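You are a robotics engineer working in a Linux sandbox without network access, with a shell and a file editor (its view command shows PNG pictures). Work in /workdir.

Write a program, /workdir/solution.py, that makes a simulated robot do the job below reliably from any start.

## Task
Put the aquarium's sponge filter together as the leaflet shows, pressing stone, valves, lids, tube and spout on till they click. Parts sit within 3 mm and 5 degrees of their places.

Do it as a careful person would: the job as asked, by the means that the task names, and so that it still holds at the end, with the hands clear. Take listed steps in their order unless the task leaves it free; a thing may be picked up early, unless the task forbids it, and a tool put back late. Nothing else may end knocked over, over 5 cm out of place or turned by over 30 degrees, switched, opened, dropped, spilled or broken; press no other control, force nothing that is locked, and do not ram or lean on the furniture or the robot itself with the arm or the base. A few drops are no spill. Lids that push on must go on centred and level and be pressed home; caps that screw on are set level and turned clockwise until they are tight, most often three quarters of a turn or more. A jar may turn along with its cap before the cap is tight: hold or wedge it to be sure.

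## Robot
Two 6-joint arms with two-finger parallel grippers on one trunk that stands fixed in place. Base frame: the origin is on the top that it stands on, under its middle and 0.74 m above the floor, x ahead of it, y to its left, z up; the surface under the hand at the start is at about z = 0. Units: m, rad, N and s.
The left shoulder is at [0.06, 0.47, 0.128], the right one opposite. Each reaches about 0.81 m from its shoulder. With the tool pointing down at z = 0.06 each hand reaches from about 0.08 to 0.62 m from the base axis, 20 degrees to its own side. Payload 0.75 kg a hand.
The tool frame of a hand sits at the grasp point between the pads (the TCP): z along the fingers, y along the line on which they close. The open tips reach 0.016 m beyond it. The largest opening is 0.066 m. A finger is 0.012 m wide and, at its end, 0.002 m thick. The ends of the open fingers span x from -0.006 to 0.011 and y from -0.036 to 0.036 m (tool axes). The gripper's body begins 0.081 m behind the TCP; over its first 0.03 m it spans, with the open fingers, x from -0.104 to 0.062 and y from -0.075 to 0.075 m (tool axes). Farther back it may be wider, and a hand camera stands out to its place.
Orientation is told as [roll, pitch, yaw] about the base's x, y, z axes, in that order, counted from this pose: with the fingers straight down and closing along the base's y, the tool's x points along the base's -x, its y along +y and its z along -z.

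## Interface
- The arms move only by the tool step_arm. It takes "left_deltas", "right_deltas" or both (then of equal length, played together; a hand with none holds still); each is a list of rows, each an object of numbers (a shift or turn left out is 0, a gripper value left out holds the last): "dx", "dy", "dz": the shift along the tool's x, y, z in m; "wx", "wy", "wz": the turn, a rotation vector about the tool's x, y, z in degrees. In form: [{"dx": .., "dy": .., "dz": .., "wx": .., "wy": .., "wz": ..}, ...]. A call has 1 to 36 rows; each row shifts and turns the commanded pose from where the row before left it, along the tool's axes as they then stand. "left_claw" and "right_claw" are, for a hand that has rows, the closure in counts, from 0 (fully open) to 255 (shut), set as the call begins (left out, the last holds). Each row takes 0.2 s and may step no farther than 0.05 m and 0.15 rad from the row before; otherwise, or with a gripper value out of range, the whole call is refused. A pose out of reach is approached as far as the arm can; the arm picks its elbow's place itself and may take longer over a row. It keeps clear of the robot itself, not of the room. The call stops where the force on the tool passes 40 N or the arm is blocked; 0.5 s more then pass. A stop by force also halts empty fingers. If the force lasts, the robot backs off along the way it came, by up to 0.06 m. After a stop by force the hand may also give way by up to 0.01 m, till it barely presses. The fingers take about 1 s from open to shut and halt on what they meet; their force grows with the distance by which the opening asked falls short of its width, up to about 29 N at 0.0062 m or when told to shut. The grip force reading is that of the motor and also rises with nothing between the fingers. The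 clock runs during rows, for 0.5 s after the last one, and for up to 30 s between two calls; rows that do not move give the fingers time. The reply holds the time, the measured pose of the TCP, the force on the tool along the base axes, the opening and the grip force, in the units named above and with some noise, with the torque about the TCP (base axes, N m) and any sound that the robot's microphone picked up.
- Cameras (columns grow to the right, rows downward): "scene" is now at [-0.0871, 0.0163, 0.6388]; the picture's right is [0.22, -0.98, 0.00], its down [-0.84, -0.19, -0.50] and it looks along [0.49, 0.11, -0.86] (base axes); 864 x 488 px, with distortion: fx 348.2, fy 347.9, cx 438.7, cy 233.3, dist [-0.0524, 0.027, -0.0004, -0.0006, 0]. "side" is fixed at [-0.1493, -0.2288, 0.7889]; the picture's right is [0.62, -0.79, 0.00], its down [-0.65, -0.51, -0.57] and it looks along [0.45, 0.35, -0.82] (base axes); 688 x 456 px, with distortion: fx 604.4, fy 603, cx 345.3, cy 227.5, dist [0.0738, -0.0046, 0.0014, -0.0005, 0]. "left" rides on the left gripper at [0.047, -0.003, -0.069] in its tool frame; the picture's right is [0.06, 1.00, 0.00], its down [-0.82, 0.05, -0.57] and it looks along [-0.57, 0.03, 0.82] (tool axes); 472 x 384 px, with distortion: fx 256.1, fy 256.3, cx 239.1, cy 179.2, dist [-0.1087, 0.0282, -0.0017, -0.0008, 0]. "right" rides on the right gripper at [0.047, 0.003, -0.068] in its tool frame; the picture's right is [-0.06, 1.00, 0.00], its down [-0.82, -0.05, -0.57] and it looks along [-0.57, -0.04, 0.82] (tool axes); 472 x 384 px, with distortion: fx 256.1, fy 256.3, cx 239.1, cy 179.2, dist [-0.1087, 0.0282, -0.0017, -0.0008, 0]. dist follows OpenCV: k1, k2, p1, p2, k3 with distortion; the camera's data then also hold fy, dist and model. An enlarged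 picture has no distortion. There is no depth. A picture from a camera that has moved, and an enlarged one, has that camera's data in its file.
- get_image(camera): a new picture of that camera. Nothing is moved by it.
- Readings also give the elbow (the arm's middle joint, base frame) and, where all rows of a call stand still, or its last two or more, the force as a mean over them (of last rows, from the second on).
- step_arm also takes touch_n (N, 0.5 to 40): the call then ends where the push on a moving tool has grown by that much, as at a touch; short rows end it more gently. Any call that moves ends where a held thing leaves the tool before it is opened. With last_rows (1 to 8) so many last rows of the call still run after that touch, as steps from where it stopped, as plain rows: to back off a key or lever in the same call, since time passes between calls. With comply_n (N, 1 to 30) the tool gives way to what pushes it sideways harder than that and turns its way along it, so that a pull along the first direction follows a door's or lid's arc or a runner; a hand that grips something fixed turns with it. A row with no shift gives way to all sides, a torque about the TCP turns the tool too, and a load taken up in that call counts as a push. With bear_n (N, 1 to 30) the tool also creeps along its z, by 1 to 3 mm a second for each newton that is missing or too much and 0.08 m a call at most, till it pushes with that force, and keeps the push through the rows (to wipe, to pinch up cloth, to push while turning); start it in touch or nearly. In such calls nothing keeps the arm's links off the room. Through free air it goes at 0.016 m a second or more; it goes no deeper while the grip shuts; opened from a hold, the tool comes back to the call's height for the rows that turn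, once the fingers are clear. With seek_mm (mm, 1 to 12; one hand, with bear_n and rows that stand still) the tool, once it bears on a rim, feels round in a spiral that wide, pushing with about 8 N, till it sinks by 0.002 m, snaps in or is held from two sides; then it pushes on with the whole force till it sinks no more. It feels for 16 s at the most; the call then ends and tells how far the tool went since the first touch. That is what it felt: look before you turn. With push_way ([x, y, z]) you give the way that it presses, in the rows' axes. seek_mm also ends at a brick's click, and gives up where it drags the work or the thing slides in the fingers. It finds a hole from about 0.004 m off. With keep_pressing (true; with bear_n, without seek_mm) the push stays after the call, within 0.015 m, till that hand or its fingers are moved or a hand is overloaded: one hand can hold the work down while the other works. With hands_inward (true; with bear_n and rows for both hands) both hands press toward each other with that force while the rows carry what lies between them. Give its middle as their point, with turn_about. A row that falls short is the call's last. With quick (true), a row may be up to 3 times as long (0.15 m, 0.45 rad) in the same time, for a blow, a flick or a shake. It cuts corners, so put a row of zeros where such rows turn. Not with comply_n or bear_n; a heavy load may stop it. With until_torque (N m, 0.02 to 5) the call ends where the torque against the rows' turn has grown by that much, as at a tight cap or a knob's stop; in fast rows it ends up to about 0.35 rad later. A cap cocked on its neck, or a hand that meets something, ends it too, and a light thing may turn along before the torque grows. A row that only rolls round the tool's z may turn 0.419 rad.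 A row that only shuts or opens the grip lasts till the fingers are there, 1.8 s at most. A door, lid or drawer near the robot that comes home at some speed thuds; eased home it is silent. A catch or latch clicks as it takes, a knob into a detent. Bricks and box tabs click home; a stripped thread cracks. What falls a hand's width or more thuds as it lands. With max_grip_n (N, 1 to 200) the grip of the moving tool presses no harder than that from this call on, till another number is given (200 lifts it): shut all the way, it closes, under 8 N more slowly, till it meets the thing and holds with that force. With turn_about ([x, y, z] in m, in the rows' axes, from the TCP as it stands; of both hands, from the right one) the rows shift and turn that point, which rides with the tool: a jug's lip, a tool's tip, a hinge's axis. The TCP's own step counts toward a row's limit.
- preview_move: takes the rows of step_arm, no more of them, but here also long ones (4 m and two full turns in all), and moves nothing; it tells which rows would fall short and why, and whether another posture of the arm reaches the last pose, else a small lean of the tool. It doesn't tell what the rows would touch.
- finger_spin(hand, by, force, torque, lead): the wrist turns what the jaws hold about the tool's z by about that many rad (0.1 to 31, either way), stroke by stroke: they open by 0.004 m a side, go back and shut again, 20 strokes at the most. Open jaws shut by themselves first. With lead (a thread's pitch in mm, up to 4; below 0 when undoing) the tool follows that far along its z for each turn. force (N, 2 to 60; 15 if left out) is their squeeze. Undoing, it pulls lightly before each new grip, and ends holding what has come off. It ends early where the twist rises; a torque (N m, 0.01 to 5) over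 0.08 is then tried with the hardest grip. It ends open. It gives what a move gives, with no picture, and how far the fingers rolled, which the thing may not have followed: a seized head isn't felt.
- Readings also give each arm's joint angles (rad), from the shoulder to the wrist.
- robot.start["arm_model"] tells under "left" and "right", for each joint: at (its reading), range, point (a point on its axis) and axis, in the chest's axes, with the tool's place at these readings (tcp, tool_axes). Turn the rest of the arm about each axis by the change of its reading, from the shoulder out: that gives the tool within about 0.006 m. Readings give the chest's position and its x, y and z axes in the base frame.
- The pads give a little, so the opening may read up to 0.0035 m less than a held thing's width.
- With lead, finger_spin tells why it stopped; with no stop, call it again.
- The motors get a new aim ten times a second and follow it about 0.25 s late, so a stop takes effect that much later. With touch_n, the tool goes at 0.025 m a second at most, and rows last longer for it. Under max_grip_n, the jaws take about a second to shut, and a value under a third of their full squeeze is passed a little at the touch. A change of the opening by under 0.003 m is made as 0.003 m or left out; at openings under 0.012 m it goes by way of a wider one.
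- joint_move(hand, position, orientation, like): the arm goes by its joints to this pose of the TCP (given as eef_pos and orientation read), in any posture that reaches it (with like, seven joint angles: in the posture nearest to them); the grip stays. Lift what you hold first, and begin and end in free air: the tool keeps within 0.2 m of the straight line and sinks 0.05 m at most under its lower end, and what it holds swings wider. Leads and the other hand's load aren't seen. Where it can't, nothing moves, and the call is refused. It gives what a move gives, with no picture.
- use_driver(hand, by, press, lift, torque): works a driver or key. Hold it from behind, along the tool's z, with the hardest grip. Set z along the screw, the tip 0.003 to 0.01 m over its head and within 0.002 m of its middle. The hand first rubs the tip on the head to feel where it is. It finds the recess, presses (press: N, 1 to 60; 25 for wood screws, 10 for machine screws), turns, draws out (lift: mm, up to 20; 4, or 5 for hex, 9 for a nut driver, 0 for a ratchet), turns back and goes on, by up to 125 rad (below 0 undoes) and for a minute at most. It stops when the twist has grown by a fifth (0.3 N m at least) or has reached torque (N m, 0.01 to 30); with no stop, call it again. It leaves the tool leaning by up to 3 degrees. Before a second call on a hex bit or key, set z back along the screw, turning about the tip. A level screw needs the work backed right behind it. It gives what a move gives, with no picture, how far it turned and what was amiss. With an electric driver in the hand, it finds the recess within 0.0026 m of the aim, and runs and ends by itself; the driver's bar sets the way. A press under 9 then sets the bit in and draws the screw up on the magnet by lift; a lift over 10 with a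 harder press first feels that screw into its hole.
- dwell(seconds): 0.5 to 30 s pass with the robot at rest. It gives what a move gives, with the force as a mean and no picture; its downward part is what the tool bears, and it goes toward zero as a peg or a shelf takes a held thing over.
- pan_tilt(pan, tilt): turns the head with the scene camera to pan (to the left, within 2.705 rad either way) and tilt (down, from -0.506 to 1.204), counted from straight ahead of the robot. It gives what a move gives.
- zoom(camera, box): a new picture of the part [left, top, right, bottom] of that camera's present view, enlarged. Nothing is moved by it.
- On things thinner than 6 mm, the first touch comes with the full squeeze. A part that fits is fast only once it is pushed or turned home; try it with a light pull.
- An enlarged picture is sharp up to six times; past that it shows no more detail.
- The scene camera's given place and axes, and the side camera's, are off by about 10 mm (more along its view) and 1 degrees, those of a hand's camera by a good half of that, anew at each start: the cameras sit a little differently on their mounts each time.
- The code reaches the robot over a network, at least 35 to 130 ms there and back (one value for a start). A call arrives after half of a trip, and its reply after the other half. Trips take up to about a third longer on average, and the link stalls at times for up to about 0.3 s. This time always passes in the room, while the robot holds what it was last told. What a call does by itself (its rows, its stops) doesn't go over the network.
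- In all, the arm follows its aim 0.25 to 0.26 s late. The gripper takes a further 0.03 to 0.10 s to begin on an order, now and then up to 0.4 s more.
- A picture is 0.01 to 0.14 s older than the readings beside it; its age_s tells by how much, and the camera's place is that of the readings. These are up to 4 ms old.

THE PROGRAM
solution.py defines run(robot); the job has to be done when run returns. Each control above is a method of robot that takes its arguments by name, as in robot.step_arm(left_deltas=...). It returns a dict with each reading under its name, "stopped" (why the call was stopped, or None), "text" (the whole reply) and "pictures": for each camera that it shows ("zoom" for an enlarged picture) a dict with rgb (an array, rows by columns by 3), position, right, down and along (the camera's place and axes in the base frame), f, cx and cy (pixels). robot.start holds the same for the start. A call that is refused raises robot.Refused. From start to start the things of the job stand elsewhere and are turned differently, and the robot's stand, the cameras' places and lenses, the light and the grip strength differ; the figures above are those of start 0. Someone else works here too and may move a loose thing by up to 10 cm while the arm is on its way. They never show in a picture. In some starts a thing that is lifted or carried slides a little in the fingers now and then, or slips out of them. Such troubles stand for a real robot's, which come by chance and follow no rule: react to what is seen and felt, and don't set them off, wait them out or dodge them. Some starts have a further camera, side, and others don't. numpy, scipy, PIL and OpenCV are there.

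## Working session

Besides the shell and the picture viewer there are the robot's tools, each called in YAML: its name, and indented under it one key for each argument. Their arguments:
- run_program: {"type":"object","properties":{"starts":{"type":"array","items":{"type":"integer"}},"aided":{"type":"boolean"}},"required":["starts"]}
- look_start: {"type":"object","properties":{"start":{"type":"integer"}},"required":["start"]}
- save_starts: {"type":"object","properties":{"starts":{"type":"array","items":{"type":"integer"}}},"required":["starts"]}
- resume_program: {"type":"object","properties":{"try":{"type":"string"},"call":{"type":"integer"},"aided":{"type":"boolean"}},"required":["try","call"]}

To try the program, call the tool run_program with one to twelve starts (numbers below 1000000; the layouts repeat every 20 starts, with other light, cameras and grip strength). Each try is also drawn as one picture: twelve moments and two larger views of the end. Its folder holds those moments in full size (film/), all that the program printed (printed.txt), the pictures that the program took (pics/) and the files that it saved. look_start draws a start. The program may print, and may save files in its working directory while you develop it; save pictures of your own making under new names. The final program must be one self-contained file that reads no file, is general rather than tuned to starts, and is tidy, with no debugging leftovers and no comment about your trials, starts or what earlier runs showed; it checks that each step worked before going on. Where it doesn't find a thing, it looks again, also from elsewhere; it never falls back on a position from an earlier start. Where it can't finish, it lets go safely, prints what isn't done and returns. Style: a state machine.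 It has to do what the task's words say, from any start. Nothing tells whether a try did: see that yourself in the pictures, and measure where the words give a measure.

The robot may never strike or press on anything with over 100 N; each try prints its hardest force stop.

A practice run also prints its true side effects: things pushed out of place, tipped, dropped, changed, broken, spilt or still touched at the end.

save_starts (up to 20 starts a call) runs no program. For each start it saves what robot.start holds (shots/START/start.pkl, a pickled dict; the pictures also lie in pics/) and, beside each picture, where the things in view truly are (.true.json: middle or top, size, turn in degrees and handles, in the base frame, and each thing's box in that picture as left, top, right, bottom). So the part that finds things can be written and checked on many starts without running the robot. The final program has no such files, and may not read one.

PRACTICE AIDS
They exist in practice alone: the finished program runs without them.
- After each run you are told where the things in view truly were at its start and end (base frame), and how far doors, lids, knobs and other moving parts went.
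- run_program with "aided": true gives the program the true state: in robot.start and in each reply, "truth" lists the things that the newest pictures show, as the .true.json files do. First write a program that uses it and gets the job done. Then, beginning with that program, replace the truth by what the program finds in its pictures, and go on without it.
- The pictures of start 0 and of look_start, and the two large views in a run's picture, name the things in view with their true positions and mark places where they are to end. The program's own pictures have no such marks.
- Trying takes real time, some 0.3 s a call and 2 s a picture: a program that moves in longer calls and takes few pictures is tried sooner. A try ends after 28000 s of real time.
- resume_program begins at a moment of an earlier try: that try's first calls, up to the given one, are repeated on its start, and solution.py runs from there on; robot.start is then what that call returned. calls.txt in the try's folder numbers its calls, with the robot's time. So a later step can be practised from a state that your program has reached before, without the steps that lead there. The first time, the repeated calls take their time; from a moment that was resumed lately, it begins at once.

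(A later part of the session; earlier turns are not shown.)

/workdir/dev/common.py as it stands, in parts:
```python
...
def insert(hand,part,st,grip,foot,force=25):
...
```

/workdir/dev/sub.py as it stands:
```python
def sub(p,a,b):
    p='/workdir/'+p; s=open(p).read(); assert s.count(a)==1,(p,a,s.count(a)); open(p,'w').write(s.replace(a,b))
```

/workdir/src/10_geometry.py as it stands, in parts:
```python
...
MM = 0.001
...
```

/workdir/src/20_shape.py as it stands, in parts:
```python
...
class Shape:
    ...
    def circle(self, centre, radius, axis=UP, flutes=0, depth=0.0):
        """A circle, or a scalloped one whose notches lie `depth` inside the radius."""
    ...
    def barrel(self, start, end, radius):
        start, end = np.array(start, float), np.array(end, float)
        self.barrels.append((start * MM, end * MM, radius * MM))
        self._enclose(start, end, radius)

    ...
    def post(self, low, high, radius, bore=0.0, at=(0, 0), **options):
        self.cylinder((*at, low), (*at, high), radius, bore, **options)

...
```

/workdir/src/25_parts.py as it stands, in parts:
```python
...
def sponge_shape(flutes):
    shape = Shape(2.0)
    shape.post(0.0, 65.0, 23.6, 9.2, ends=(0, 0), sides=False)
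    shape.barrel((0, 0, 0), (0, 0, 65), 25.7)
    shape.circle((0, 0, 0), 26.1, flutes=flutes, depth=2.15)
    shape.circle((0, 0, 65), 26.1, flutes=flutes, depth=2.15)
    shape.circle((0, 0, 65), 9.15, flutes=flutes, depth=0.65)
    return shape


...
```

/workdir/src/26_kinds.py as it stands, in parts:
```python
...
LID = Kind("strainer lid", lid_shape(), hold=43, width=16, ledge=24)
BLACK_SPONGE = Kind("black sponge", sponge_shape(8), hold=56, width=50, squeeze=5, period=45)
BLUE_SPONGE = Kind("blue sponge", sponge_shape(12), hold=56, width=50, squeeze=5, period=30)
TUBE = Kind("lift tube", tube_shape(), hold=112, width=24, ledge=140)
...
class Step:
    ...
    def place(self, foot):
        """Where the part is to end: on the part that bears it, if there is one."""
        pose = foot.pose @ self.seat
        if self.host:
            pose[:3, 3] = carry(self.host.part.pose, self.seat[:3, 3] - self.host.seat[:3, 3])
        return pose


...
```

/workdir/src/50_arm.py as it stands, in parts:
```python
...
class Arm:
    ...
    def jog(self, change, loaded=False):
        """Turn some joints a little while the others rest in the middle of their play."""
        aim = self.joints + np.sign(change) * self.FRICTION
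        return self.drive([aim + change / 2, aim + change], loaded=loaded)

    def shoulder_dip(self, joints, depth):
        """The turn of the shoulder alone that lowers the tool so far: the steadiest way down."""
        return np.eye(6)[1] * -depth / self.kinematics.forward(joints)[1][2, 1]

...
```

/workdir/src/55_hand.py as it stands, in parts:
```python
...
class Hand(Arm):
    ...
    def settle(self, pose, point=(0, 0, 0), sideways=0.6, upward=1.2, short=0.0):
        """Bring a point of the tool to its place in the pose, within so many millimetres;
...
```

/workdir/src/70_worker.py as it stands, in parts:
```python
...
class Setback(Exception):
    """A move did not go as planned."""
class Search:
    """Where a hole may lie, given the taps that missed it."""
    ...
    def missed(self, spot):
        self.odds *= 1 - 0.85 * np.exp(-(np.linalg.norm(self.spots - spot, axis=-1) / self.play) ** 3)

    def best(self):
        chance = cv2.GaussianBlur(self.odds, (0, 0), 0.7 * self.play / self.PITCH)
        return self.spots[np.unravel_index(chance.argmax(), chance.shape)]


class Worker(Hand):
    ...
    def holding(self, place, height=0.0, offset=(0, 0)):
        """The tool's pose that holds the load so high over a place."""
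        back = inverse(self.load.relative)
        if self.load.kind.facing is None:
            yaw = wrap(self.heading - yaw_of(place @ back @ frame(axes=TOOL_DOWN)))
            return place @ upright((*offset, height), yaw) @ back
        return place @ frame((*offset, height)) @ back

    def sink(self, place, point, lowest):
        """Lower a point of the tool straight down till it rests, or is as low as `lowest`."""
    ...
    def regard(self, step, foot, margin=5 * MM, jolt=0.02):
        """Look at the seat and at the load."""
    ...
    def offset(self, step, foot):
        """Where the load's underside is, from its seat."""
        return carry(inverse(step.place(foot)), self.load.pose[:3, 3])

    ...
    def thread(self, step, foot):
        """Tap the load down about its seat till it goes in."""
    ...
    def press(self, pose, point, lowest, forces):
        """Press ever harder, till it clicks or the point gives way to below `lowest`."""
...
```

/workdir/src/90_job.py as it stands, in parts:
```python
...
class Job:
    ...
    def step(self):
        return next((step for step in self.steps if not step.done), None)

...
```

```bash
cd /workdir; cat src/70_worker.py src/90_job.py
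```

```text
# ---------------------------------------------------------------------------
# What one hand does: fetch, carry, set down, thread on and press home
# ---------------------------------------------------------------------------

class Setback(Exception):
    """A move did not go as planned."""


class Search:
    """Where a hole may lie, given the taps that missed it."""

    PITCH = 0.2 * MM

    def __init__(self, play):
        line = np.arange(-25, 26) * self.PITCH
        self.spots, self.play = np.stack(np.meshgrid(line, line), axis=-1), play
        self.odds = (1 + (self.spots ** 2).sum(axis=-1) / (1.5 * MM) ** 2) ** -3.0

    def missed(self, spot):
        self.odds *= 1 - 0.85 * np.exp(-(np.linalg.norm(self.spots - spot, axis=-1) / self.play) ** 3)

    def best(self):
        chance = cv2.GaussianBlur(self.odds, (0, 0), 0.7 * self.play / self.PITCH)
        return self.spots[np.unravel_index(chance.argmax(), chance.shape)]


class Worker(Hand):
    SLIP = scatter((2, 0.3, 4), (1, 6, 6))       # how a thing may shift between the pads
    NUDGE = scatter((4, 4, 0.3), (0.2, 0.2, 4))  # and how on the table
    TIP = np.array([4.0, 0.0, 16.0]) * MM
    FORCES = (4, 8, 12, 16, 20, 24, 28, 32)

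    def __init__(self, robot, side, chart):
        super().__init__(robot, side, chart)
        self.load = None
        self.heading = 0.0
        self.parked = False

    # -- moving and looking

    def go(self, path, rest=1):
        if not self.follow(path, rest):
            raise Setback(f"the {self.side} arm was stopped: {self.stopped}")

    def shift(self, pose, stride=0.01):
        """Go straight to a pose nearby, leaning the hand if the reach demands it."""
        joints = self.leaning_posture(pose, carry(pose, self.TIP))
        if joints is None:
            raise Setback(f"a pose is out of the {self.side} arm's reach")
        joints[5] = self.joints[5] + wrap(joints[5] - self.joints[5])
        self.go(self.line(self.joints, joints, stride))

    def travel(self, goal):
        """Go up, over and down to the pose, clear of everything in the chart."""
        terrain = Terrain([thing for thing in self.chart.things if thing.known and thing is not self.load])
        points, start = gripper_points(round(self.gap, 3)), self.pose
        if self.load:
            points = np.vstack([points, carry(self.load.relative, self.load.kind.corners)])
        end = self.leaning_posture(goal, goal[:3, 3])
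        heights = np.arange(max(start[2, 3], goal[2, 3]), 0.42, 0.01)
        for margin, height in itertools.product((20 * MM, 10 * MM, 4 * MM), heights):
            ends = [raised(pose, height - pose[2, 3]) for pose in (start, goal)]
            up, over = (self.leaning_posture(pose, pose[:3, 3]) for pose in ends)
            if up is None or over is None or end is None:
                continue
            crossing = [up] + self.line(up, over, 0.03)
            if max(terrain.lift_needed(carry(self.pose_at(joints), points), margin) for joints in crossing) <= 0:
                self.parked = False
                return self.go(self.line(self.joints, up, 0.02) + crossing[1:] + self.line(over, end, 0.02), 2)
        raise Setback(f"the {self.side} arm finds no free way")

    def park(self):
        if not self.parked:
            place, yaw = ((0.26, 0.66, 0.28), 35 * DEG) if self.side == "left" else ((0.33, -0.52, 0.28), 0.0)
            self.travel(upright(place, yaw) @ frame(axes=TOOL_DOWN))
            self.parked = True

    def sight(self, thing, margin=6 * MM, slack=None):
        return self.chart.observe(thing, [self.look(thing.corners, margin)], slack)

    def spread(self, gap):
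        self.call([{}] * 3, gap=gap)

    def check_load(self, jolt=0.02):
        """Make sure that the thing is still in the fingers, and see how it sits there."""
        kind = self.load.kind
        if not kind.fills(self.gap):
            raise Setback(f"the {kind.name} is no longer in the fingers")
        to_origin = lever(self.load.relative[:3, 3] - PINCH)
        slip = to_origin @ self.SLIP @ to_origin.T
        self.chart.loosen(self.load, slip * jolt ** 2)
        return self.sight(self.load, 10 * MM, slip)

    # -- taking and leaving

    def pick(self, part, grip):
        kind = part.kind
        above = kind.height - kind.hold + self.TIP[2] + 6 * MM
        self.spread(opening(kind, 22 * MM))
        self.travel(raised(grip.tool(part.pose), above + 24 * MM))
        self.find(part, 25 * MM)
        self.shift(raised(grip.tool(part.pose), above), 0.02)
        self.find(part)
        self.settle(raised(grip.tool(part.pose), above), sideways=1.5, upward=4)
        self.shift(grip.tool(part.pose), 0.012)
        self.find(part)
        self.settle(grip.tool(part.pose), PINCH, sideways=1.0, upward=0.8)
        self.call([{}] * 5, gap=0.0, max_grip_n=kind.squeeze)
        if not kind.fills(self.gap):
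            raise Setback(f"the fingers missed the {kind.name}")
        held = inverse(self.pose) @ part.pose
        held = swung(held, shortest_turn(held[:3, 2], unit(held[:3, 2] * (1, 0, 1))), PINCH)
        held[1, 3] -= carry(held, (0, 0, kind.hold - PINCH[2]))[1]
        part.put(held, scatter((1.0, 0.3, 1.0), (0.7, 1.0, 2)), self)
        self.load = part
        self.shift(raised(self.pose, 20 * MM), 0.007)
        self.check_load()

    def find(self, thing, margin=8 * MM):
        if not self.sight(thing, margin, self.NUDGE):
            raise Setback(f"the {thing.kind.name} is not where it was")

    def holding(self, place, height=0.0, offset=(0, 0)):
        """The tool's pose that holds the load so high over a place."""
        back = inverse(self.load.relative)
        if self.load.kind.facing is None:
            yaw = wrap(self.heading - yaw_of(place @ back @ frame(axes=TOOL_DOWN)))
            return place @ upright((*offset, height), yaw) @ back
        return place @ frame((*offset, height)) @ back

    def sink(self, place, point, lowest):
        """Lower a point of the tool straight down till it rests, or is as low as `lowest`."""
        stalls = 0
        while stalls < 2 and not self.stopped:
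            before = carry(self.pose, point)[2]
            if before < lowest:
                break
            stride = np.clip((before - lowest - 12 * MM) / 2, 3 * MM, 8 * MM)
            self.bear(self.level_with(place, point, stride), 0.5)
            stalls = stalls + 1 if before - carry(self.pose, point)[2] < 0.25 * stride else 0

    def level_with(self, pose, point, lower=0.0):
        """Joint angles for the pose, moved up or down to the point's present height, or lower."""
        joints = self.solve(raised(pose, carry(self.pose, point)[2] - carry(pose, point)[2] - lower))
        if joints is None:
            raise Setback(f"a pose is out of the {self.side} arm's reach")
        return joints

    def let_go(self, carrier=None):
        """Stop pushing, open the fingers and rise clear of the thing."""
        part, kind = self.load, self.load.kind
        self.bear(self.joints, 0, rows=3)
        pose = part.pose
        self.spread(opening(kind, 10 * MM))
        self.load = None
        if carrier:
            part.put(inverse(carrier.pose) @ pose, scatter(1.5, 1.5), carrier)
        else:
            part.put(upright(pose[:3, 3], yaw_of(pose)), scatter((4, 4, 2), (0.2, 0.2, 4)))
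        self.shift(raised(self.pose, part.corners[:, 2].max() + 8 * MM - carry(self.pose, self.TIP)[2]))

    def set_down(self, spot, grip):
        part, self.heading = self.load, grip.yaw
        self.travel(self.holding(spot, 20 * MM))
        self.check_load()
        self.settle(self.holding(spot, 10 * MM), part.relative[:3, 3], 2.0, 3.0)
        self.sink(self.holding(spot), part.relative[:3, 3], spot[2, 3] - 15 * MM)
        self.let_go()
        pose = part.pose
        part.put(upright((*pose[:2, 3], spot[2, 3]), yaw_of(pose)), scatter((4, 4, 0.4), (0.2, 0.2, 4)))
        self.find(part, 15 * MM)

    # -- fitting

    def regard(self, step, foot, margin=5 * MM, jolt=0.02):
        """Look at the seat and at the load."""
        seen = self.sight(foot, margin, self.NUDGE)
        if step.host:
            seen = self.sight(step.host.part, margin + 5 * MM) or seen
        if not seen:
            raise Setback("the foot is not where it was")
        self.check_load(jolt)

    def offset(self, step, foot):
        """Where the load's underside is, from its seat."""
        return carry(inverse(step.place(foot)), self.load.pose[:3, 3])

    def approach(self, step, foot, grip):
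        self.heading = grip.yaw
        self.travel(self.holding(step.place(foot), step.depth + 20 * MM))
        self.regard(step, foot, 12 * MM)
        self.shift(self.holding(step.place(foot), step.depth + 6 * MM))
        self.regard(step, foot)
        if step.depth > step.travel + 3 * MM:
            self.settle(self.holding(step.place(foot), step.depth + 4 * MM), self.load.relative[:3, 3], 0.8, 2.0)
            self.shift(self.holding(step.place(foot), step.travel + 5 * MM), 0.004)
            self.regard(step, foot)

    def thread(self, step, foot):
        """Tap the load down about its seat till it goes in."""
        search, rim, short = Search(step.play), step.travel, 3.5 * MM
        for _ in range(30):
            goal = self.holding(step.place(foot), rim, search.best())
            self.settle(goal, self.load.relative[:3, 3], 0.6 * step.play / MM, 0.9, short)
            if self.tap(step, foot, short + 2 * MM):
                return
            self.regard(step, foot, jolt=0.12)
            spot = self.offset(step, foot)
            search.missed(spot[:2])
            rim, short = spot[2], 2 * MM
            self.jog(self.shoulder_dip(self.joints, -2.5 * MM))
        raise Setback(f"the {step.kind.name} does not go onto its seat")

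    def tap(self, step, foot, dip):
        """Dip the load till it rests on the rim (False) or is well past it (True)."""
        height = self.offset(step, foot)[2]
        while height > step.travel - 4 * MM:
            if not self.jog(self.shoulder_dip(self.joints, dip), loaded=True):
                raise Setback(f"the {self.side} arm was stopped: {self.stopped}")
            before, height = height, self.offset(step, foot)[2]
            if before - height < 0.4 * dip:
                return height < step.travel - 3.5 * MM
            dip = 2.5 * MM
        return True

    def press(self, pose, point, lowest, forces):
        """Press ever harder, till it clicks or the point gives way to below `lowest`."""
        clicks = self.clicks
        self.sink(pose, point, lowest)
        for force in forces:
            if self.clicks > clicks or self.stopped or carry(self.pose, point)[2] < lowest:
                break
            self.bear(self.level_with(pose, point), force)

    def press_load(self, step, foot):
        place = step.place(foot)
        pose = self.holding(place, 0.0, self.offset(step, foot)[:2])
        self.press(pose, self.load.relative[:3, 3], place[2, 3] - 7 * MM, self.FORCES if step.clicks else (3, 6))

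    def press_ledge(self, part):
        """Press a part that sits on its seat home with the fingertips."""
        kind = part.kind
        axes = turn(self.heading * UP) @ TOOL_DOWN
        pose = frame(carry(part.pose, (0, 0, kind.ledge)), axes) @ frame(-self.TIP)
        self.settle(raised(pose, kind.height - kind.ledge + 8 * MM), self.TIP, 1.0, 2.0)
        self.shift(raised(pose, 4 * MM))
        self.settle(raised(pose, 4 * MM), self.TIP, 0.7, 1.0)
        self.call([{}] * 5, gap=0.0, max_grip_n=3)
        self.press(pose, self.TIP, carry(pose, self.TIP)[2] - 22 * MM, self.FORCES)
        self.bear(self.joints, 0, rows=3)
        if kind.ledge < kind.height - 3 * MM:
            self.spread(self.gap + 10 * MM)
        self.shift(raised(pose, kind.height - kind.ledge + 8 * MM))
        self.spread(opening(kind, 10 * MM))


# ---------------------------------------------------------------------------
# The job, as a state machine: each state returns the next
# ---------------------------------------------------------------------------

class Job:
    SETBACKS = 12

    def __init__(self, robot):
        self.chart = Chart()
        self.hands = [Worker(robot, side, self.chart) for side in ("left", "right")]
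        self.steps = leaflet()
        self.foot = Thing(self.chart, FOOT)
        self.trays = [Thing(self.chart, kind) for kind in (LOW_TRAY, DEEP_TRAY)]
        self.parts = [Thing(self.chart, step.kind) for step in self.steps]
        self.plan = self.hand = None
        self.clicks = self.setbacks = self.pushes = 0

    @property
    def step(self):
        return next((step for step in self.steps if not step.done), None)

    def run(self):
        state = self.prepare
        while state:
            try:
                state = state()
            except Setback as setback:
                print("Setback:", setback)
                self.setbacks += 1
                state = self.recover if self.setbacks < self.SETBACKS else self.finish

    def prepare(self):
        for hand in self.hands:
            hand.calibrate()
        return self.survey

    def survey(self):
        return self.choose

    def choose(self):
        step = self.step
        if step is None:
            return self.finish
        things = [thing for thing in self.chart.things if thing.known]
        planners = [Planner(self.hands, things, part, step, step.place(self.foot))
                    for part in things if part.kind is step.kind and not part.carrier]
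        plans = [planner.direct(planner.part.pose) for planner in planners]
        if not any(plans):
            plans = [planner.relay() for planner in planners]
        if not any(plans):
            raise Setback(f"no way is seen to bring the {step.kind.name}")
        self.plan = max(filter(None, plans), key=lambda plan: plan.score)
        self.hand = self.plan.take.hand
        return self.fetch

    def fetch(self):
        for hand in self.hands:
            if hand is not self.hand:
                hand.park()
        self.hand.pick(self.plan.part, self.plan.take)
        return self.thread if self.plan.spot is None else self.relay

    def relay(self):
        self.hand.set_down(self.plan.spot, self.plan.leave)
        return self.choose

    def thread(self):
        self.hand.approach(self.step, self.foot, self.plan.leave)
        self.clicks, self.pushes = self.hand.clicks, 0
        self.hand.thread(self.step, self.foot)
        return self.press

    def press(self):
        self.step.part = self.hand.load
        if self.hand.clicks == self.clicks:
            self.hand.press_load(self.step, self.foot)
        self.hand.let_go(self.foot)
        return self.check

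    def check(self):
        step, hand = self.step, self.hand
        seat = step.seat @ upright((0, 0, 0), yaw_of(step.part.relative))
        step.part.put(seat, scatter((1, 1, 1.5), (1, 1, 3)), self.foot)
        hand.sight(self.foot, 5 * MM, hand.NUDGE)
        seen = hand.sight(step.part, 12 * MM, scatter((1, 1, 6), 2))
        if step.clicks and hand.clicks == self.clicks and self.pushes < 2:
            return self.push
        if not seen and (not step.clicks or hand.clicks == self.clicks):
            raise Setback(f"the {step.kind.name} is not on its seat")
        seat = step.seat @ upright((0, 0, 0), yaw_of(step.part.relative))
        step.part.put(seat, scatter(0.5, (0.4, 0.4, 2)), self.foot)
        step.done = True
        return self.choose

    def push(self):
        self.pushes += 1
        self.hand.press_ledge(self.step.part)
        return self.check

    def recover(self):
        return self.finish

    def finish(self):
        for hand in self.hands:
            hand.park()
        for step in self.steps:
            if not step.done:
                print("Not done:", step.kind.name)


def run(robot):
    Job(robot).run()
```

```bash
cd /workdir; cat dev/trace.py dev/logw.py dev/aid.py dev/build.py dev/obsview.py dev/sub.py
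```

```text
import sys, traceback
TR=[]
def tr(*a): TR.append(' '.join(str(x) for x in a))
def now(): 
    return next((r['t'] for n,k,r in reversed(ROBOT.log) if 't' in r),0)
def ncall(): return sum(1 for n,k,r in ROBOT.log[1:] if r)
def truth_of(kind,near):
    c=[t for t in (ROBOT.truth or []) if NAMES.get(t['name']) is kind]
    return min(c,key=lambda t:np.linalg.norm(np.array(t['centre'][:2])-near[:2])) if c else None
def tstr(kind,near):
    t=truth_of(kind,near); return t and f"T({t['centre'][0]*1e3:.0f},{t['centre'][1]*1e3:.0f},b{t['foot_top_z'][0]*1e3:.0f},tilt{t['tilt']},yaw{t['yaw']:.0f})"
_obs=Chart.observe
def observe(self,thing,pictures,slack=None):
    m=Chart.match; fits=[]
    def spy(s,t,p):
        prior=t.pose; f=m(s,t,p); fits.append((f,twist_between(prior,f.pose))); return f
    Chart.match=spy
    try: ok=_obs(self,thing,pictures,slack)
    finally: Chart.match=m
    n=sum(1 for e in ROBOT.log if e[0]=='obs')
    for f,d in fits: tr(f'     obs{n} {thing.kind.name:14s} n={f.count:3d} sup={f.support:.2f} sur={f.surprise:4.1f} d={tw(d)} ok={ok}')
    src=pictures[0].source
    ROBOT.mark('obs',kind=thing.kind.name,pose=fits[-1][0].pose,post=thing.pose,camera=pictures[0].pose,gap=getattr(src,'gap',None),mount=getattr(src,'mount',None),held=thing.carrier is src,ok=ok,support=fits[-1][0].support,state=STATE[0],step=JOB.steps.index(JOB.step) if JOB.step else -1,side=getattr(src,'side','scene'),others=[(t.kind.name,t.pose) for t in self.things if t.known and t is not thing])
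    return ok
Chart.observe=observe
STATE=['']
def wrap_state(name):
    f=getattr(Job,name)
    def g(self):
        STATE[0]=name; tr(f'== {name} {self.step.kind.name if self.step else ""} t={now():.0f} call={ncall()}'); r=f(self)
        if name=='choose' and self.plan and self.step:
            p=self.plan; tr(f'   plan {p.take.hand.side} take {p.take.yaw/DEG:.0f}/{p.take.pitch/DEG:.0f} ({p.take.score:.1f}) leave {p.leave.yaw/DEG:.0f} ({p.leave.score:.1f}) spot {None if p.spot is None else p.spot[:3,3]/MM}')
        return r
    setattr(Job,name,g)
def where(h,tag):
    st=JOB.step; s=''
    if h.load and st and JOB.plan.spot is None:
        r=inverse(st.place(JOB.foot))@h.load.pose; s=f"at {r[:3,3]/MM} tilt {tilt_of(r)/DEG:.1f} {tstr(h.load.kind,h.load.pose[:3,3])}"
    else: s=f'tip {carry(h.pose,h.TIP)/MM}'
    snd=[l for l in h.reply['text'].split('\n') if 'heard' in l]
    tr(f"   {tag} {s} F {h.force} gap {h.gap/MM:.1f} {snd or ''} {h.stopped or ''}")
def wrap_worker(name,show=lambda a,k:''):
    f=getattr(Worker,name)
    def g(self,*a,**k):
        c=ncall(); r=f(self,*a,**k); where(self,f'{name}{show(a,k)} -> {r} ({ncall()-c})'); return r
    setattr(Worker,name,g)
wrap_worker('settle'); wrap_worker('tap'); wrap_worker('bear',lambda a,k:f'({a[1]})'); wrap_worker('travel'); wrap_worker('spread'); wrap_worker('regard'); wrap_worker('pick')
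_note=Arm.note
def note(self,reply):
    _note(self,reply)
    snd=[l for l in reply['text'].split('\n') if 'heard' in l]
    if (snd or reply['stopped']) and 'ROBOT' in globals(): tr('   !!',self.side,snd,reply['stopped'])
Arm.note=note
_drive=Arm.drive
def drive(self,aims,rest=1,loaded=False,**o):
    q0,l0=self.joints.copy(),self.lead.copy(); r=_drive(self,aims,rest,loaded,**o)
    ROBOT.mark('drive',side=self.side,q0=q0,lead0=l0,aim=np.array(aims[-1]),n=len(aims),q1=self.joints.copy(),loaded=loaded,by=sys._getframe(1).f_code.co_name); return r
Arm.drive=drive
def cal(h,tag,part):
    pics=[h.look(JOB.foot.corners,5*MM),h.look(part.corners,10*MM)]
    ROBOT.mark('cal',tag=tag,step=JOB.steps.index(JOB.step),foot=JOB.foot.pose,part=part.pose,camera=h.camera,mount=h.mount,gap=h.gap,side=h.side,truth=ROBOT.truth,seated=[(i,s.part.pose) for i,s in enumerate(JOB.steps) if s.done])
_let_go=Worker.let_go
def let_go(self,carrier=None):
    part=self.load
    if carrier and CAL: self.bear(self.joints,0,rows=3); cal(self,'held',part)
    _let_go(self,carrier)
    if carrier and CAL: cal(self,'free',part)
Worker.let_go=let_go
CAL=True
_print=print
def print(*a): tr('PRINT',*a); _print(*a)
def survey_truth(self):
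    "aided stand-in for the scene camera"
    truth=ROBOT.get_image(camera='scene')['truth']
    pool=[t for t in [self.foot]+self.trays+self.parts if not t.carrier]
    fixed=[t for t in self.parts if t.carrier]
    cands=[t for t in truth if t['name'] in NAMES]
    for th in fixed:
        c=[t for t in cands if NAMES[t['name']] is th.kind]
        if c: cands.remove(min(c,key=lambda t:np.linalg.norm(np.array(t['centre'])-th.middle)))
    for th in pool:
        c=[t for t in cands if NAMES[t['name']] is th.kind]
        if not c: tr('   missing',th.kind.name); continue
        t=min(c,key=lambda t:np.linalg.norm(np.array(t['centre'])-th.middle)); cands.remove(t)
        if t['tilt']>10: tr('   TILTED',t)
        th.put(true_pose(t),scatter((3,3,0.4),(0.2,0.2,3)))
    return self.choose
def main(robot):
    global ROBOT,JOB
    ROBOT=robot
    if AIDED: Job.survey=survey_truth
    for n in STATES: wrap_state(n)
    JOB=Job(robot)
    try: JOB.run()
    except Exception: tr(traceback.format_exc()); _print(traceback.format_exc()[-600:])
    finally:
        open('trace.txt','w').write('\n'.join(TR)+'\n')
STATES='prepare survey choose fetch relay thread press check push recover finish'.split()
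AIDED=True
import pickle, time
np.set_printoptions(precision=2,suppress=True,linewidth=170)
class Log:
    def __init__(s,robot):
        s.r=robot; s.start=robot.start; s.log=[('start',{},s.slim(robot.start))]; s.Refused=robot.Refused; s.truth=robot.start.get('truth')
    def slim(s,r):
        r=dict(r)
        if 'pictures' in r: r['pictures']={c:{k:v for k,v in p.items() if k!='rgb'} for c,p in r['pictures'].items()}
        return r
    def __getattr__(s,n):
        def f(**k):
            r=getattr(s.r,n)(**k); s.log.append((n,k,s.slim(r))); s.truth=r.get('truth'); return r
        return f
    def mark(s,name,**k): s.log.append((name,k,{}))
    def save(s): pickle.dump(s.log,open('log.pkl','wb'))
def run(robot):
    robot=Log(robot)
    try: main(robot)
    finally: robot.save()
NAMES={'weighted filter foot':FOOT,'air stone':STONE,'air valve':AIR_VALVE,'check valve':CHECK_VALVE,'ceramic block':CERAMIC,'strainer lid':LID,'black coarse sponge':BLACK_SPONGE,'blue fine sponge':BLUE_SPONGE,'lift tube':TUBE,'outlet spout':SPOUT,'rinsing tray':DEEP_TRAY,'small parts tray':LOW_TRAY}
def true_pose(t):
    k=NAMES[t['name']]; F=upright((t['centre'][0],t['centre'][1],t['foot_top_z'][0]),t['yaw']*DEG)
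    return F@frame((0,{SPOUT:0.0085,AIR_VALVE:0.0025}.get(k,0),0))
def things_from_truth(chart,truth,noise=0.0):
    out=[]; rng=np.random.default_rng(0)
    for t in truth:
        if t['name'] in NAMES:
            th=Thing(chart,NAMES[t['name']]); P=true_pose(t); P[:2,3]+=rng.normal(size=2)*noise
            th.put(P,scatter((6,6,0.4),(0.2,0.2,4))); out.append(th)
    return out
def tw(v): return '['+' '.join(f'{x:5.1f}' for x in np.r_[v[:3]/MM,v[3:]/DEG])+']'
import glob,sys,os
"build.py [upto] [extra files]: concatenates src into solution.py"
upto=sys.argv[1]; s=''
for f in sorted(glob.glob('/workdir/src/*.py')):
    if os.path.basename(f)[:2]<=upto: s+=open(f).read()
for f in sys.argv[2:]: s+='\n\n'+open(f).read()
open('/workdir/solution.py','w').write(s)
from shapefit import *
globals().update(lib('69')); exec(open('/workdir/dev/aid.py').read())
from mont import mont
KINDS={k.name:k for k in NAMES.values()}
def observations(run):
    L=loadlog(run); out=[]
    for n,k,r in L:
        if n=='zoom': z=r['pictures']['zoom']; truth=r.get('truth')
        if n=='obs': out.append(dict(k,file=z['file'],truth=truth))
    return out
def pic_of(o):
    p=Picture(loadpic(o['file'])); p.pose=o['camera']; return p
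def fingers_of(o): return [(finger_shape(o['gap']),o['camera']@inverse(o['mount']),0.8*MM)] if o.get('mount') is not None else []
if __name__=='__main__':
    O=observations(sys.argv[1])
    if len(sys.argv)==2: print(' '.join(f"{i}:{o['kind'][:3]}{o['kind'].split()[-1][:1]}" for i,o in enumerate(O)))
    else:
        ims=[]
        for i in map(int,sys.argv[4:]):
            o=O[i]; p=pic_of(o); im=draw(p,[(KINDS[o['kind']].shape,o['pose'])],fingers_of(o)); cv2.putText(im,str(i),(5,25),0,0.8,(0,255,255),2); ims.append(im)
        mont(ims,int(sys.argv[2]),int(sys.argv[3]))
def sub(p,a,b):
    p='/workdir/'+p; s=open(p).read(); assert s.count(a)==1,(p,a,s.count(a)); open(p,'w').write(s.replace(a,b))
```

```bash
cd /workdir/dev; cat > /tmp/ed1.py <<'EOF'
import sys; sys.path.insert(0,'/workdir/dev')
from sub import sub
sub('src/25_parts.py','''    shape.post(0.0, 65.0, 23.6, 9.2, ends=(0, 0), sides=False)
    shape.barrel((0, 0, 0), (0, 0, 65), 25.7)
    shape.circle((0, 0, 0), 26.1, flutes=flutes, depth=2.15)
    shape.circle((0, 0, 65), 26.1, flutes=flutes, depth=2.15)
    shape.circle((0, 0, 65), 9.15, flutes=flutes, depth=0.65)
''','''    shape.post(0, 65, 22.3, 8.77, ends=(0, 0), sides=False)
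    shape.post(2.1, 63, 23.8, 8.77, ends=(0, 0), sides=False)
    shape.barrel((0, 0, 2.1), (0, 0, 63), 25.83)
    shape.circle((0, 0, 2.1), 25.9, flutes=flutes, depth=2.1)
    shape.circle((0, 0, 65), 24.65, flutes=flutes, depth=2.1)
    shape.circle((0, 0, 65), 8.77, flutes=flutes, depth=0.67)
''')
sub('src/26_kinds.py','sponge_shape(8), hold=56, width=50, squeeze=5','sponge_shape(8), hold=56, width=50, squeeze=3')
sub('src/26_kinds.py','sponge_shape(12), hold=56, width=50, squeeze=5','sponge_shape(12), hold=56, width=50, squeeze=3')
s=open('/workdir/src/70_worker.py').read()
a=s.index('    def thread(self'); b=s.index('    def press(self')
s=s[:a]+'''    def thread(self, step, foot):
        """Tap the load down about its seat till it goes in."""
        search, rim, short = Search(step.play), step.travel, 3.5 * MM
        for _ in range(16):
            goal = self.holding(step.place(foot), rim, search.best())
            self.settle(goal, self.load.relative[:3, 3], 0.6 * step.play / MM, 0.9, short)
            if self.tap(step, foot, goal, short + 2 * MM):
                return
            self.regard(step, foot, jolt=0.12)
            spot = self.offset(step, foot)
            if spot[2] < step.travel - 3.5 * MM:
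                return
            search.missed(spot[:2])
            rim = max(step.travel, spot[2])
            self.jog(self.shoulder_dip(self.joints, -5 * MM), loaded=True)
        raise Setback(f"the {step.kind.name} does not go onto its seat")

    def tap(self, step, foot, goal, dip):
        """Lower the load till it rests on the rim (False) or is well past it (True)."""
        clicks = self.clicks
        self.jog(self.shoulder_dip(self.joints, dip), loaded=True)
        self.sink(goal, self.load.relative[:3, 3], step.place(foot)[2, 3] + step.travel - 4.5 * MM)
        if self.stopped:
            raise Setback(f"the {self.side} arm was stopped: {self.stopped}")
        return self.clicks > clicks or self.offset(step, foot)[2] < step.travel - 4.5 * MM

'''+s[b:]
open('/workdir/src/70_worker.py','w').write(s)
EOF
python3 /tmp/ed1.py; cd ..; python3 dev/build.py 99 dev/logw.py dev/aid.py dev/trace.py; python3 -c "import solution"
```

```text
(no output)
```

run_program:
  starts: [0,41,42,43]
  aided: true

```text
start 0: the program ran to its end; ended at 910 s after 753 calls; force stops 0; side effects: none; picture: runs/015_start0/film.png
truly, at the start (base frame, m): weighted filter foot middle [0.22, 0.1, 0.019], turned -10.0 degrees; ceramic block middle [0.374, 0.174, 0.018], turned 22.0 degrees; black coarse sponge middle [0.362, 0.347, 0.037], turned -90.0 degrees; ceramic block middle [0.306, -0.028, 0.022], turned -86.0 degrees; blue fine sponge middle [0.366, -0.075, 0.037], turned -86.0 degrees; strainer lid middle [0.312, 0.413, 0.052], turned -90.0 degrees; strainer lid middle [0.32, -0.144, 0.052], turned -86.0 degrees; air stone middle [0.24, 0.417, 0.019], turned -90.0 degrees; lift tube middle [0.242, -0.05, 0.074], turned -86.0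 degrees; outlet spout middle [0.239, -0.131, 0.028], turned -86.0 degrees; air valve middle [0.237, 0.355, 0.021], turned -90.0 degrees; check valve middle [0.24, 0.293, 0.023], turned -90.0 degrees; rinsing tray middle [0.305, -0.086, 0.011], turned -86.0 degrees; filter leaflet middle [0.635, 0.16, 0.133], turned -93.0 degrees; small parts tray middle [0.3, 0.355, 0.006], turned -90.0 degrees
truly, at the end (base frame, m): weighted filter foot middle [0.22, 0.1, 0.019], turned -10.0 degrees; ceramic block middle [0.166, 0.109, 0.03], turned 7.0 degrees; black coarse sponge middle [0.167, 0.11, 0.086], turned -149.0 degrees; ceramic block middle [0.273, 0.091, 0.03], turned -10.0 degrees; blue fine sponge middle [0.273, 0.091, 0.086], turned -14.0 degrees; strainer lid middle [0.167, 0.109, 0.078], turned -150.0 degrees; strainer lid middle [0.273, 0.091, 0.078], turned -28.0 degrees; air stone middle [0.22, 0.1, 0.041], turned -103.0 degrees; lift tube middle [0.22, 0.1, 0.096], turned -41.0 degrees; outlet spout middle [0.219, 0.092, 0.176], turned -10.0 degrees; air valve middle [0.214, 0.065, 0.041], turned -9.0 degrees; check valve middle [0.215, 0.068, 0.069], turned -59.0 degrees; green soccer jersey middle [0.153, 0.826, 0.032], its own corners (two of the hem, then the upper outer ends) [[0.161, 0.808, 0.021], [0.167, 0.829, 0.001], [0.093, 0.845, 0.001], [0.257, 0.85, 0.007]], the middle of its top edge [0.156, 0.888, 0.001], 19% lying open; small parts tray middle [0.298, 0.356, 0.006], turned -90.0 degrees

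start 41: the program ran to its end; ended at 892 s after 712 calls; force stops 0; side effects: none; picture: runs/015_start41/film.png
truly, at the start (base frame, m): weighted filter foot middle [0.25, 0.181, 0.019], turned -133.0 degrees; ceramic block middle [0.399, 0.185, 0.018], turned -134.0 degrees; black coarse sponge middle [0.305, 0.384, 0.037], turned -117.0 degrees; ceramic block middle [0.305, 0.008, 0.022], turned -91.0 degrees; blue fine sponge middle [0.362, -0.043, 0.037], turned -91.0 degrees; strainer lid middle [0.312, 0.463, 0.052], turned -90.0 degrees; strainer lid middle [0.311, -0.108, 0.052], turned -91.0 degrees; air stone middle [0.24, 0.467, 0.019], turned -90.0 degrees; lift tube middle [0.24, -0.009, 0.074], turned -91.0 degrees; outlet spout middle [0.231, -0.089, 0.028], turned -91.0 degrees; air valve middle [0.237, 0.405, 0.021], turned -90.0 degrees; check valve middle [0.24, 0.343, 0.023], turned -90.0 degrees; rinsing tray middle [0.3, -0.05, 0.011], turned -91.0 degrees; filter leaflet middle [0.634, 0.214, 0.133], turned -94.0 degrees; small parts tray middle [0.3, 0.405, 0.006], turned -90.0 degrees
truly, at the end (base frame, m): weighted filter foot middle [0.25, 0.181, 0.019], turned -133.0 degrees; ceramic block middle [0.287, 0.221, 0.03], turned -89.0 degrees; black coarse sponge middle [0.287, 0.221, 0.086], turned -141.0 degrees; ceramic block middle [0.213, 0.142, 0.03], turned -45.0 degrees; blue fine sponge middle [0.213, 0.142, 0.086], turned -39.0 degrees; strainer lid middle [0.287, 0.221, 0.078], turned 165.0 degrees; strainer lid middle [0.213, 0.142, 0.078], turned -31.0 degrees; air stone middle [0.25, 0.181, 0.041], turned -150.0 degrees; lift tube middle [0.25, 0.181, 0.096], turned -151.0 degrees;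 outlet spout middle [0.244, 0.187, 0.176], turned -133.0 degrees; air valve middle [0.224, 0.206, 0.041], turned -133.0 degrees; check valve middle [0.226, 0.204, 0.069], turned -28.0 degrees; green soccer jersey middle [0.153, 0.876, 0.032], its own corners (two of the hem, then the upper outer ends) [[0.161, 0.858, 0.021], [0.167, 0.879, 0.001], [0.093, 0.895, 0.001], [0.257, 0.9, 0.007]], the middle of its top edge [0.156, 0.938, 0.001], 19% lying open; small parts tray middle [0.299, 0.405, 0.006], turned -90.0 degrees

start 42: the program ran to its end; ended at 628 s after 536 calls; force stops 0; side effects: none; picture: runs/015_start42/film.png
truly, at the start (base frame, m): weighted filter foot middle [0.187, 0.067, 0.019], turned -78.0 degrees; ceramic block middle [0.363, 0.067, 0.018], turned 136.0 degrees; black coarse sponge middle [0.312, 0.297, 0.037], turned -90.0 degrees; ceramic block middle [0.261, -0.09, 0.022], turned -90.0 degrees; blue fine sponge middle [0.318, -0.14, 0.037], turned -90.0 degrees; strainer lid middle [0.262, 0.363, 0.052], turned -90.0 degrees; strainer lid middle [0.268, -0.206, 0.052], turned -90.0 degrees; air stone middle [0.19, 0.367, 0.019], turned -90.0 degrees; lift tube middle [0.196, -0.108, 0.074], turned -90.0 degrees; outlet spout middle [0.187, -0.188, 0.028], turned -90.0 degrees; air valve middle [0.187, 0.305, 0.021], turned -90.0 degrees; check valve middle [0.19, 0.243, 0.023], turned -90.0 degrees; filter leaflet middle [0.553, 0.205, 0.133], turned -83.0 degrees; rinsing tray middle [0.256, -0.148, 0.011], turned -90.0 degrees; small parts tray middle [0.25, 0.305, 0.006], turned -90.0 degrees
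truly, at the end (base frame, m): weighted filter foot middle [0.187, 0.068, 0.019], turned -78.0 degrees; ceramic block middle [0.175, 0.119, 0.03], turned 105.0 degrees; black coarse sponge middle [0.175, 0.121, 0.086], turned -150.0 degrees; ceramic block middle [0.199, 0.015, 0.03], turned -15.0 degrees; blue fine sponge middle [0.199, 0.015, 0.086], turned -44.0 degrees; strainer lid middle [0.175, 0.12, 0.078], turned -134.0 degrees; strainer lid middle [0.198, 0.015, 0.078], turned -75.0 degrees; air stone middle [0.187, 0.068, 0.041], turned -120.0 degrees; lift tube middle [0.196, -0.108, 0.074], turned -90.0 degrees; outlet spout middle [0.187, -0.188, 0.028], turned -90.0 degrees; air valve middle [0.152, 0.06, 0.041], turned -77.0 degrees; check valve middle [0.155, 0.061, 0.069], turned -90.0 degrees; green soccer jersey middle [0.103, 0.776, 0.032], its own corners (two of the hem, then the upper outer ends) [[0.111, 0.758, 0.021], [0.117, 0.779, 0.001], [0.042, 0.795, 0.001], [0.207, 0.8, 0.007]], the middle of its top edge [0.106, 0.838, 0.001], 19% lying open
Setback: the right arm was stopped: stopped in row 5 (right hand): the held thing left the tool; the commanded pose is now the measured one
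Not done: lift tube
Not done: spout

start 43: the program ran to its end; ended at 969 s after 754 calls; force stops 0; side effects: none; picture: runs/015_start43/film.png
truly, at the start (base frame, m): weighted filter foot middle [0.264, 0.083, 0.019], turned -41.0 degrees; ceramic block middle [0.284, 0.243, 0.022], turned -94.0 degrees; black coarse sponge middle [0.344, 0.289, 0.037], turned -94.0 degrees; ceramic block middle [0.305, -0.087, 0.022], turned -90.0 degrees; blue fine sponge middle [0.362, -0.137, 0.037], turned -90.0 degrees; strainer lid middle [0.298, 0.358, 0.052], turned -94.0 degrees; strainer lid middle [0.312, -0.203, 0.052], turned -90.0 degrees; air stone middle [0.227, 0.367, 0.019], turned -94.0 degrees; lift tube middle [0.24, -0.105, 0.074], turned -90.0 degrees; outlet spout middle [0.231, -0.185, 0.028], turned -90.0 degrees; air valve middle [0.22, 0.305, 0.021], turned -94.0 degrees; check valve middle [0.219, 0.243, 0.023], turned -94.0 degrees; filter leaflet middle [0.585, 0.052, 0.133], turned -104.0 degrees; rinsing tray middle [0.3, -0.145, 0.011], turned -90.0 degrees; small parts tray middle [0.283, 0.301, 0.006], turned -94.0 degrees
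truly, at the end (base frame, m): weighted filter foot middle [0.264, 0.083, 0.019], turned -41.0 degrees; ceramic block middle [0.224, 0.119, 0.03], turned -169.0 degrees; black coarse sponge middle [0.223, 0.119, 0.086], turned -120.0 degrees; ceramic block middle [0.304, 0.049, 0.03], turned -60.0 degrees; blue fine sponge middle [0.304, 0.048, 0.086], turned 15.0 degrees; strainer lid middle [0.223, 0.119, 0.078], turned -122.0 degrees; strainer lid middle [0.304, 0.048, 0.078], turned -46.0 degrees; air stone middle [0.264, 0.083, 0.041], turned -105.0 degrees; lift tube middle [0.264, 0.083, 0.096], turned -61.0 degrees; outlet spout middle [0.258, 0.077, 0.176], turned -41.0 degrees; air valve middle [0.24, 0.056, 0.041], turned -41.0 degrees; check valve middle [0.242, 0.059, 0.069], turned -120.0 degrees; green soccer jersey middle [0.153, 0.776, 0.032], its own corners (two of the hem, then the upper outer ends) [[0.161, 0.758, 0.021], [0.167, 0.779, 0.001], [0.092, 0.795, 0.001], [0.257, 0.8, 0.007]], the middle of its top edge [0.156, 0.838, 0.001], 19% lying open
```

```bash
cd /workdir; for s in 0 41 42 43; do echo "--- $s"; grep -E "^==|!!|PRINT" runs/015_start$s/trace.txt | awk '{printf "%s | ", $0} END {print ""}' | sed 's/== //g; s/call=//g' | cut -c1-3000; done
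```

```text
--- 0
prepare air stone t=0 0 | survey air stone t=0 2 | choose air stone t=0 3 | fetch air stone t=0 3 | thread air stone t=28 21 | press air stone t=53 43 |    !! left ['heard: snap'] None | check air stone t=65 56 | choose air valve t=65 58 | fetch air valve t=65 58 | thread air valve t=82 73 | press air valve t=112 97 |    !! left ['heard: snap'] None | check air valve t=124 110 | choose check valve t=124 112 | fetch check valve t=124 112 | thread check valve t=143 124 | press check valve t=155 137 |    !! left ['heard: snap'] None | check check valve t=167 150 | choose ceramic block t=167 152 | fetch ceramic block t=167 152 | thread ceramic block t=187 169 | press ceramic block t=203 183 | check ceramic block t=220 201 | choose ceramic block t=220 203 | fetch ceramic block t=220 203 | relay ceramic block t=249 217 | choose ceramic block t=262 227 | fetch ceramic block t=262 227 | thread ceramic block t=274 237 | press ceramic block t=289 251 | check ceramic block t=307 270 | choose strainer lid t=307 272 | fetch strainer lid t=307 272 | thread strainer lid t=328 288 | press strainer lid t=363 320 |    !! left ['heard: snap'] None | check strainer lid t=378 335 | choose strainer lid t=378 337 | fetch strainer lid t=378 337 | relay strainer lid t=407 352 | choose strainer lid t=429 367 | fetch strainer lid t=429 367 | thread strainer lid t=461 384 | press strainer lid t=487 408 |    !! left ['heard: snap'] None | check strainer lid t=501 423 | choose black sponge t=501 425 | fetch black sponge t=501 425 | thread black sponge t=517 436 | press black sponge t=536 455 | check black sponge t=555 474 | choose blue sponge t=555 476 | fetch blue sponge t=555 476 | relay blue sponge t=590 495 | choose blue sponge t=614 512 | fetch blue sponge t=614 512 | thread blue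 sponge t=651 533 | press blue sponge t=675 558 | check blue sponge t=708 589 | choose lift tube t=708 591 | fetch lift tube t=708 591 | thread lift tube t=728 608 | press lift tube t=757 633 |    !! left ['heard: snap'] None | check lift tube t=772 649 | choose spout t=772 651 | fetch spout t=772 651 | relay spout t=798 664 | choose spout t=813 675 | fetch spout t=813 675 | thread spout t=846 694 | press spout t=886 732 |    !! left ['heard: snap'] None | check spout t=902 749 | choose  t=902 751 | finish  t=902 751 | 
--- 41
prepare air stone t=0 0 | survey air stone t=0 2 | choose air stone t=0 3 | fetch air stone t=0 3 | thread air stone t=21 15 | press air stone t=83 69 |    !! left ['heard: snap'] None | check air stone t=96 83 | choose air valve t=96 85 | fetch air valve t=96 85 | thread air valve t=112 98 | press air valve t=135 117 |    !! left ['heard: snap'] None | check air valve t=148 131 | choose check valve t=148 133 | fetch check valve t=148 133 | thread check valve t=162 143 | press check valve t=174 154 |    !! left ['heard: snap'] None | check check valve t=189 169 | choose ceramic block t=189 171 | fetch ceramic block t=189 171 | thread ceramic block t=205 184 | press ceramic block t=216 194 | check ceramic block t=233 211 | choose ceramic block t=233 213 | fetch ceramic block t=233 213 | relay ceramic block t=268 231 | choose ceramic block t=282 242 | fetch ceramic block t=282 242 | thread ceramic block t=296 253 | press ceramic block t=314 269 | check ceramic block t=329 285 | choose strainer lid t=329 287 | fetch strainer lid t=329 287 | thread strainer lid t=348 299 | press strainer lid t=366 315 |    !! left ['heard: snap'] None | check strainer lid t=379 328 | choose strainer lid t=379 330 | fetch strainer lid t=379 330 | relay strainer lid t=408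 345 | choose strainer lid t=427 357 | fetch strainer lid t=427 357 | thread strainer lid t=457 373 | press strainer lid t=474 390 |    !! left ['heard: snap'] None | check strainer lid t=491 406 | choose black sponge t=491 408 | fetch black sponge t=491 408 | thread black sponge t=506 418 | press black sponge t=524 437 | check black sponge t=544 456 | choose blue sponge t=544 458 | fetch blue sponge t=544 458 | relay blue sponge t=576 474 | choose blue sponge t=596 487 | fetch blue sponge t=596 487 | thread blue sponge t=628 504 | press blue sponge t=646 522 | check blue sponge t=672 545 | choose lift tube t=672 547 | fetch lift tube t=672 547 | thread lift tube t=690 561 | press lift tube t=714 581 |    !! left ['heard: snap'] None | check lift tube t=730 597 | choose spout t=730 599 | fetch spout t=730 599 | relay spout t=764 617 | choose spout t=779 627 | fetch spout t=779 627 | thread spout t=813 647 | press spout t=864 691 |    !! left ['heard: snap'] None | check spout t=882 708 | choose  t=882 710 | finish  t=882 710 | 
--- 42
prepare air stone t=0 0 | survey air stone t=0 2 | choose air stone t=0 3 | fetch air stone t=0 3 | thread air stone t=24 18 | press air stone t=42 34 |    !! left ['heard: snap'] None | check air stone t=55 48 | choose air valve t=55 50 | fetch air valve t=55 50 | thread air valve t=67 60 | press air valve t=92 82 | check air valve t=112 102 | push air valve t=112 104 |    !! left ['heard: snap'] None | check air valve t=136 121 | choose check valve t=136 123 | fetch check valve t=136 123 | thread check valve t=153 135 | press check valve t=173 155 |    !! left ['heard: snap'] None | check check valve t=186 169 | choose ceramic block t=186 171 | fetch ceramic block t=186 171 | thread ceramic block t=207 188 | press ceramic block t=217 197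 | check ceramic block t=233 214 | choose ceramic block t=233 216 | fetch ceramic block t=233 216 | relay ceramic block t=265 230 | choose ceramic block t=280 241 | fetch ceramic block t=280 241 | thread ceramic block t=294 253 | press ceramic block t=316 273 | check ceramic block t=333 291 | choose strainer lid t=333 293 | fetch strainer lid t=333 293 | thread strainer lid t=352 306 | press strainer lid t=377 329 |    !! left ['heard: snap'] None | check strainer lid t=393 345 | choose strainer lid t=393 347 | fetch strainer lid t=393 347 | thread strainer lid t=421 364 | press strainer lid t=450 391 |    !! right ['heard: snap'] None | check strainer lid t=466 406 | choose black sponge t=466 408 | fetch black sponge t=466 408 | thread black sponge t=498 427 | press black sponge t=513 444 | check black sponge t=534 464 | choose blue sponge t=534 466 | fetch blue sponge t=534 466 | thread blue sponge t=564 482 | press blue sponge t=585 503 | check blue sponge t=613 530 | choose lift tube t=613 532 | fetch lift tube t=613 532 |    !! right [] stopped in row 5 (right hand): the held thing left the tool; the commanded pose is now the measured one | PRINT Setback: the right arm was stopped: stopped in row 5 (right hand): the held thing left the tool; the commanded pose is now the measured one | recover lift tube t=621 534 | finish lift tube t=621 534 | PRINT Not done: lift tube | PRINT Not done: spout | 
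--- 43
prepare air stone t=0 0 | survey air stone t=0 2 | choose air stone t=0 3 | fetch air stone t=0 3 | thread air stone t=23 17 | press air stone t=39 31 |    !! left ['heard: snap'] None | check air stone t=54 46 | choose air valve t=54 48 | fetch air valve t=54 48 | thread air valve t=69 60 | press air valve t=85 73 |    !! left ['heard: snap'] None | check air valve t=102 89 | choose check valve t=102 91 | fetch check valve t=102 91 | thread check valve t=119 103 | press check valve t=135 119 |    !! left ['heard: snap'] None | check check valve t=153 136 | choose ceramic block t=153 138 | fetch ceramic block t=153 138 | thread ceramic block t=170 150 | press ceramic block t=180 159 | check ceramic block t=196 175 | choose ceramic block t=196 177 | fetch ceramic block t=196 177 | relay ceramic block t=225 192 | choose ceramic block t=240 203 | fetch ceramic block t=240 203 | thread ceramic block t=259 217 | press ceramic block t=275 232 | check ceramic block t=294 251 | choose strainer lid t=294 253 | fetch strainer lid t=294 253 | thread strainer lid t=316 269 | press strainer lid t=329 281 |    !! left ['heard: snap'] None | check strainer lid t=343 295 | choose strainer lid t=343 297 | fetch strainer lid t=343 297 | relay strainer lid t=373 312 | choose strainer lid t=392 324 | fetch strainer lid t=392 324 | thread strainer lid t=420 338 | press strainer lid t=451 365 |    !! left ['heard: snap'] None | check strainer lid t=468 381 | choose black sponge t=468 383 | fetch black sponge t=468 383 | thread black sponge t=483 393 | press black sponge t=514 420 | check black sponge t=543 446 | choose blue sponge t=543 448 | fetch blue sponge t=543 448 | relay blue sponge t=576 464 | choose blue sponge t=604 484 | fetch blue sponge t=604 484 | thread blue sponge t=636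 500 | press blue sponge t=662 524 | check blue sponge t=691 551 | choose lift tube t=691 553 | fetch lift tube t=691 553 | relay lift tube t=724 568 | choose lift tube t=739 580 | fetch lift tube t=739 580 | thread lift tube t=769 597 | press lift tube t=793 618 |    !! left ['heard: snap'] None | check lift tube t=811 635 | choose spout t=811 637 | fetch spout t=811 637 | relay spout t=841 653 | choose spout t=856 664 | fetch spout t=856 664 | thread spout t=889 682 | press spout t=944 734 |    !! left ['heard: snap'] None | check spout t=960 750 | choose  t=960 752 | finish  t=960 752 | 
```

View /workdir/runs/015_start41/film.png

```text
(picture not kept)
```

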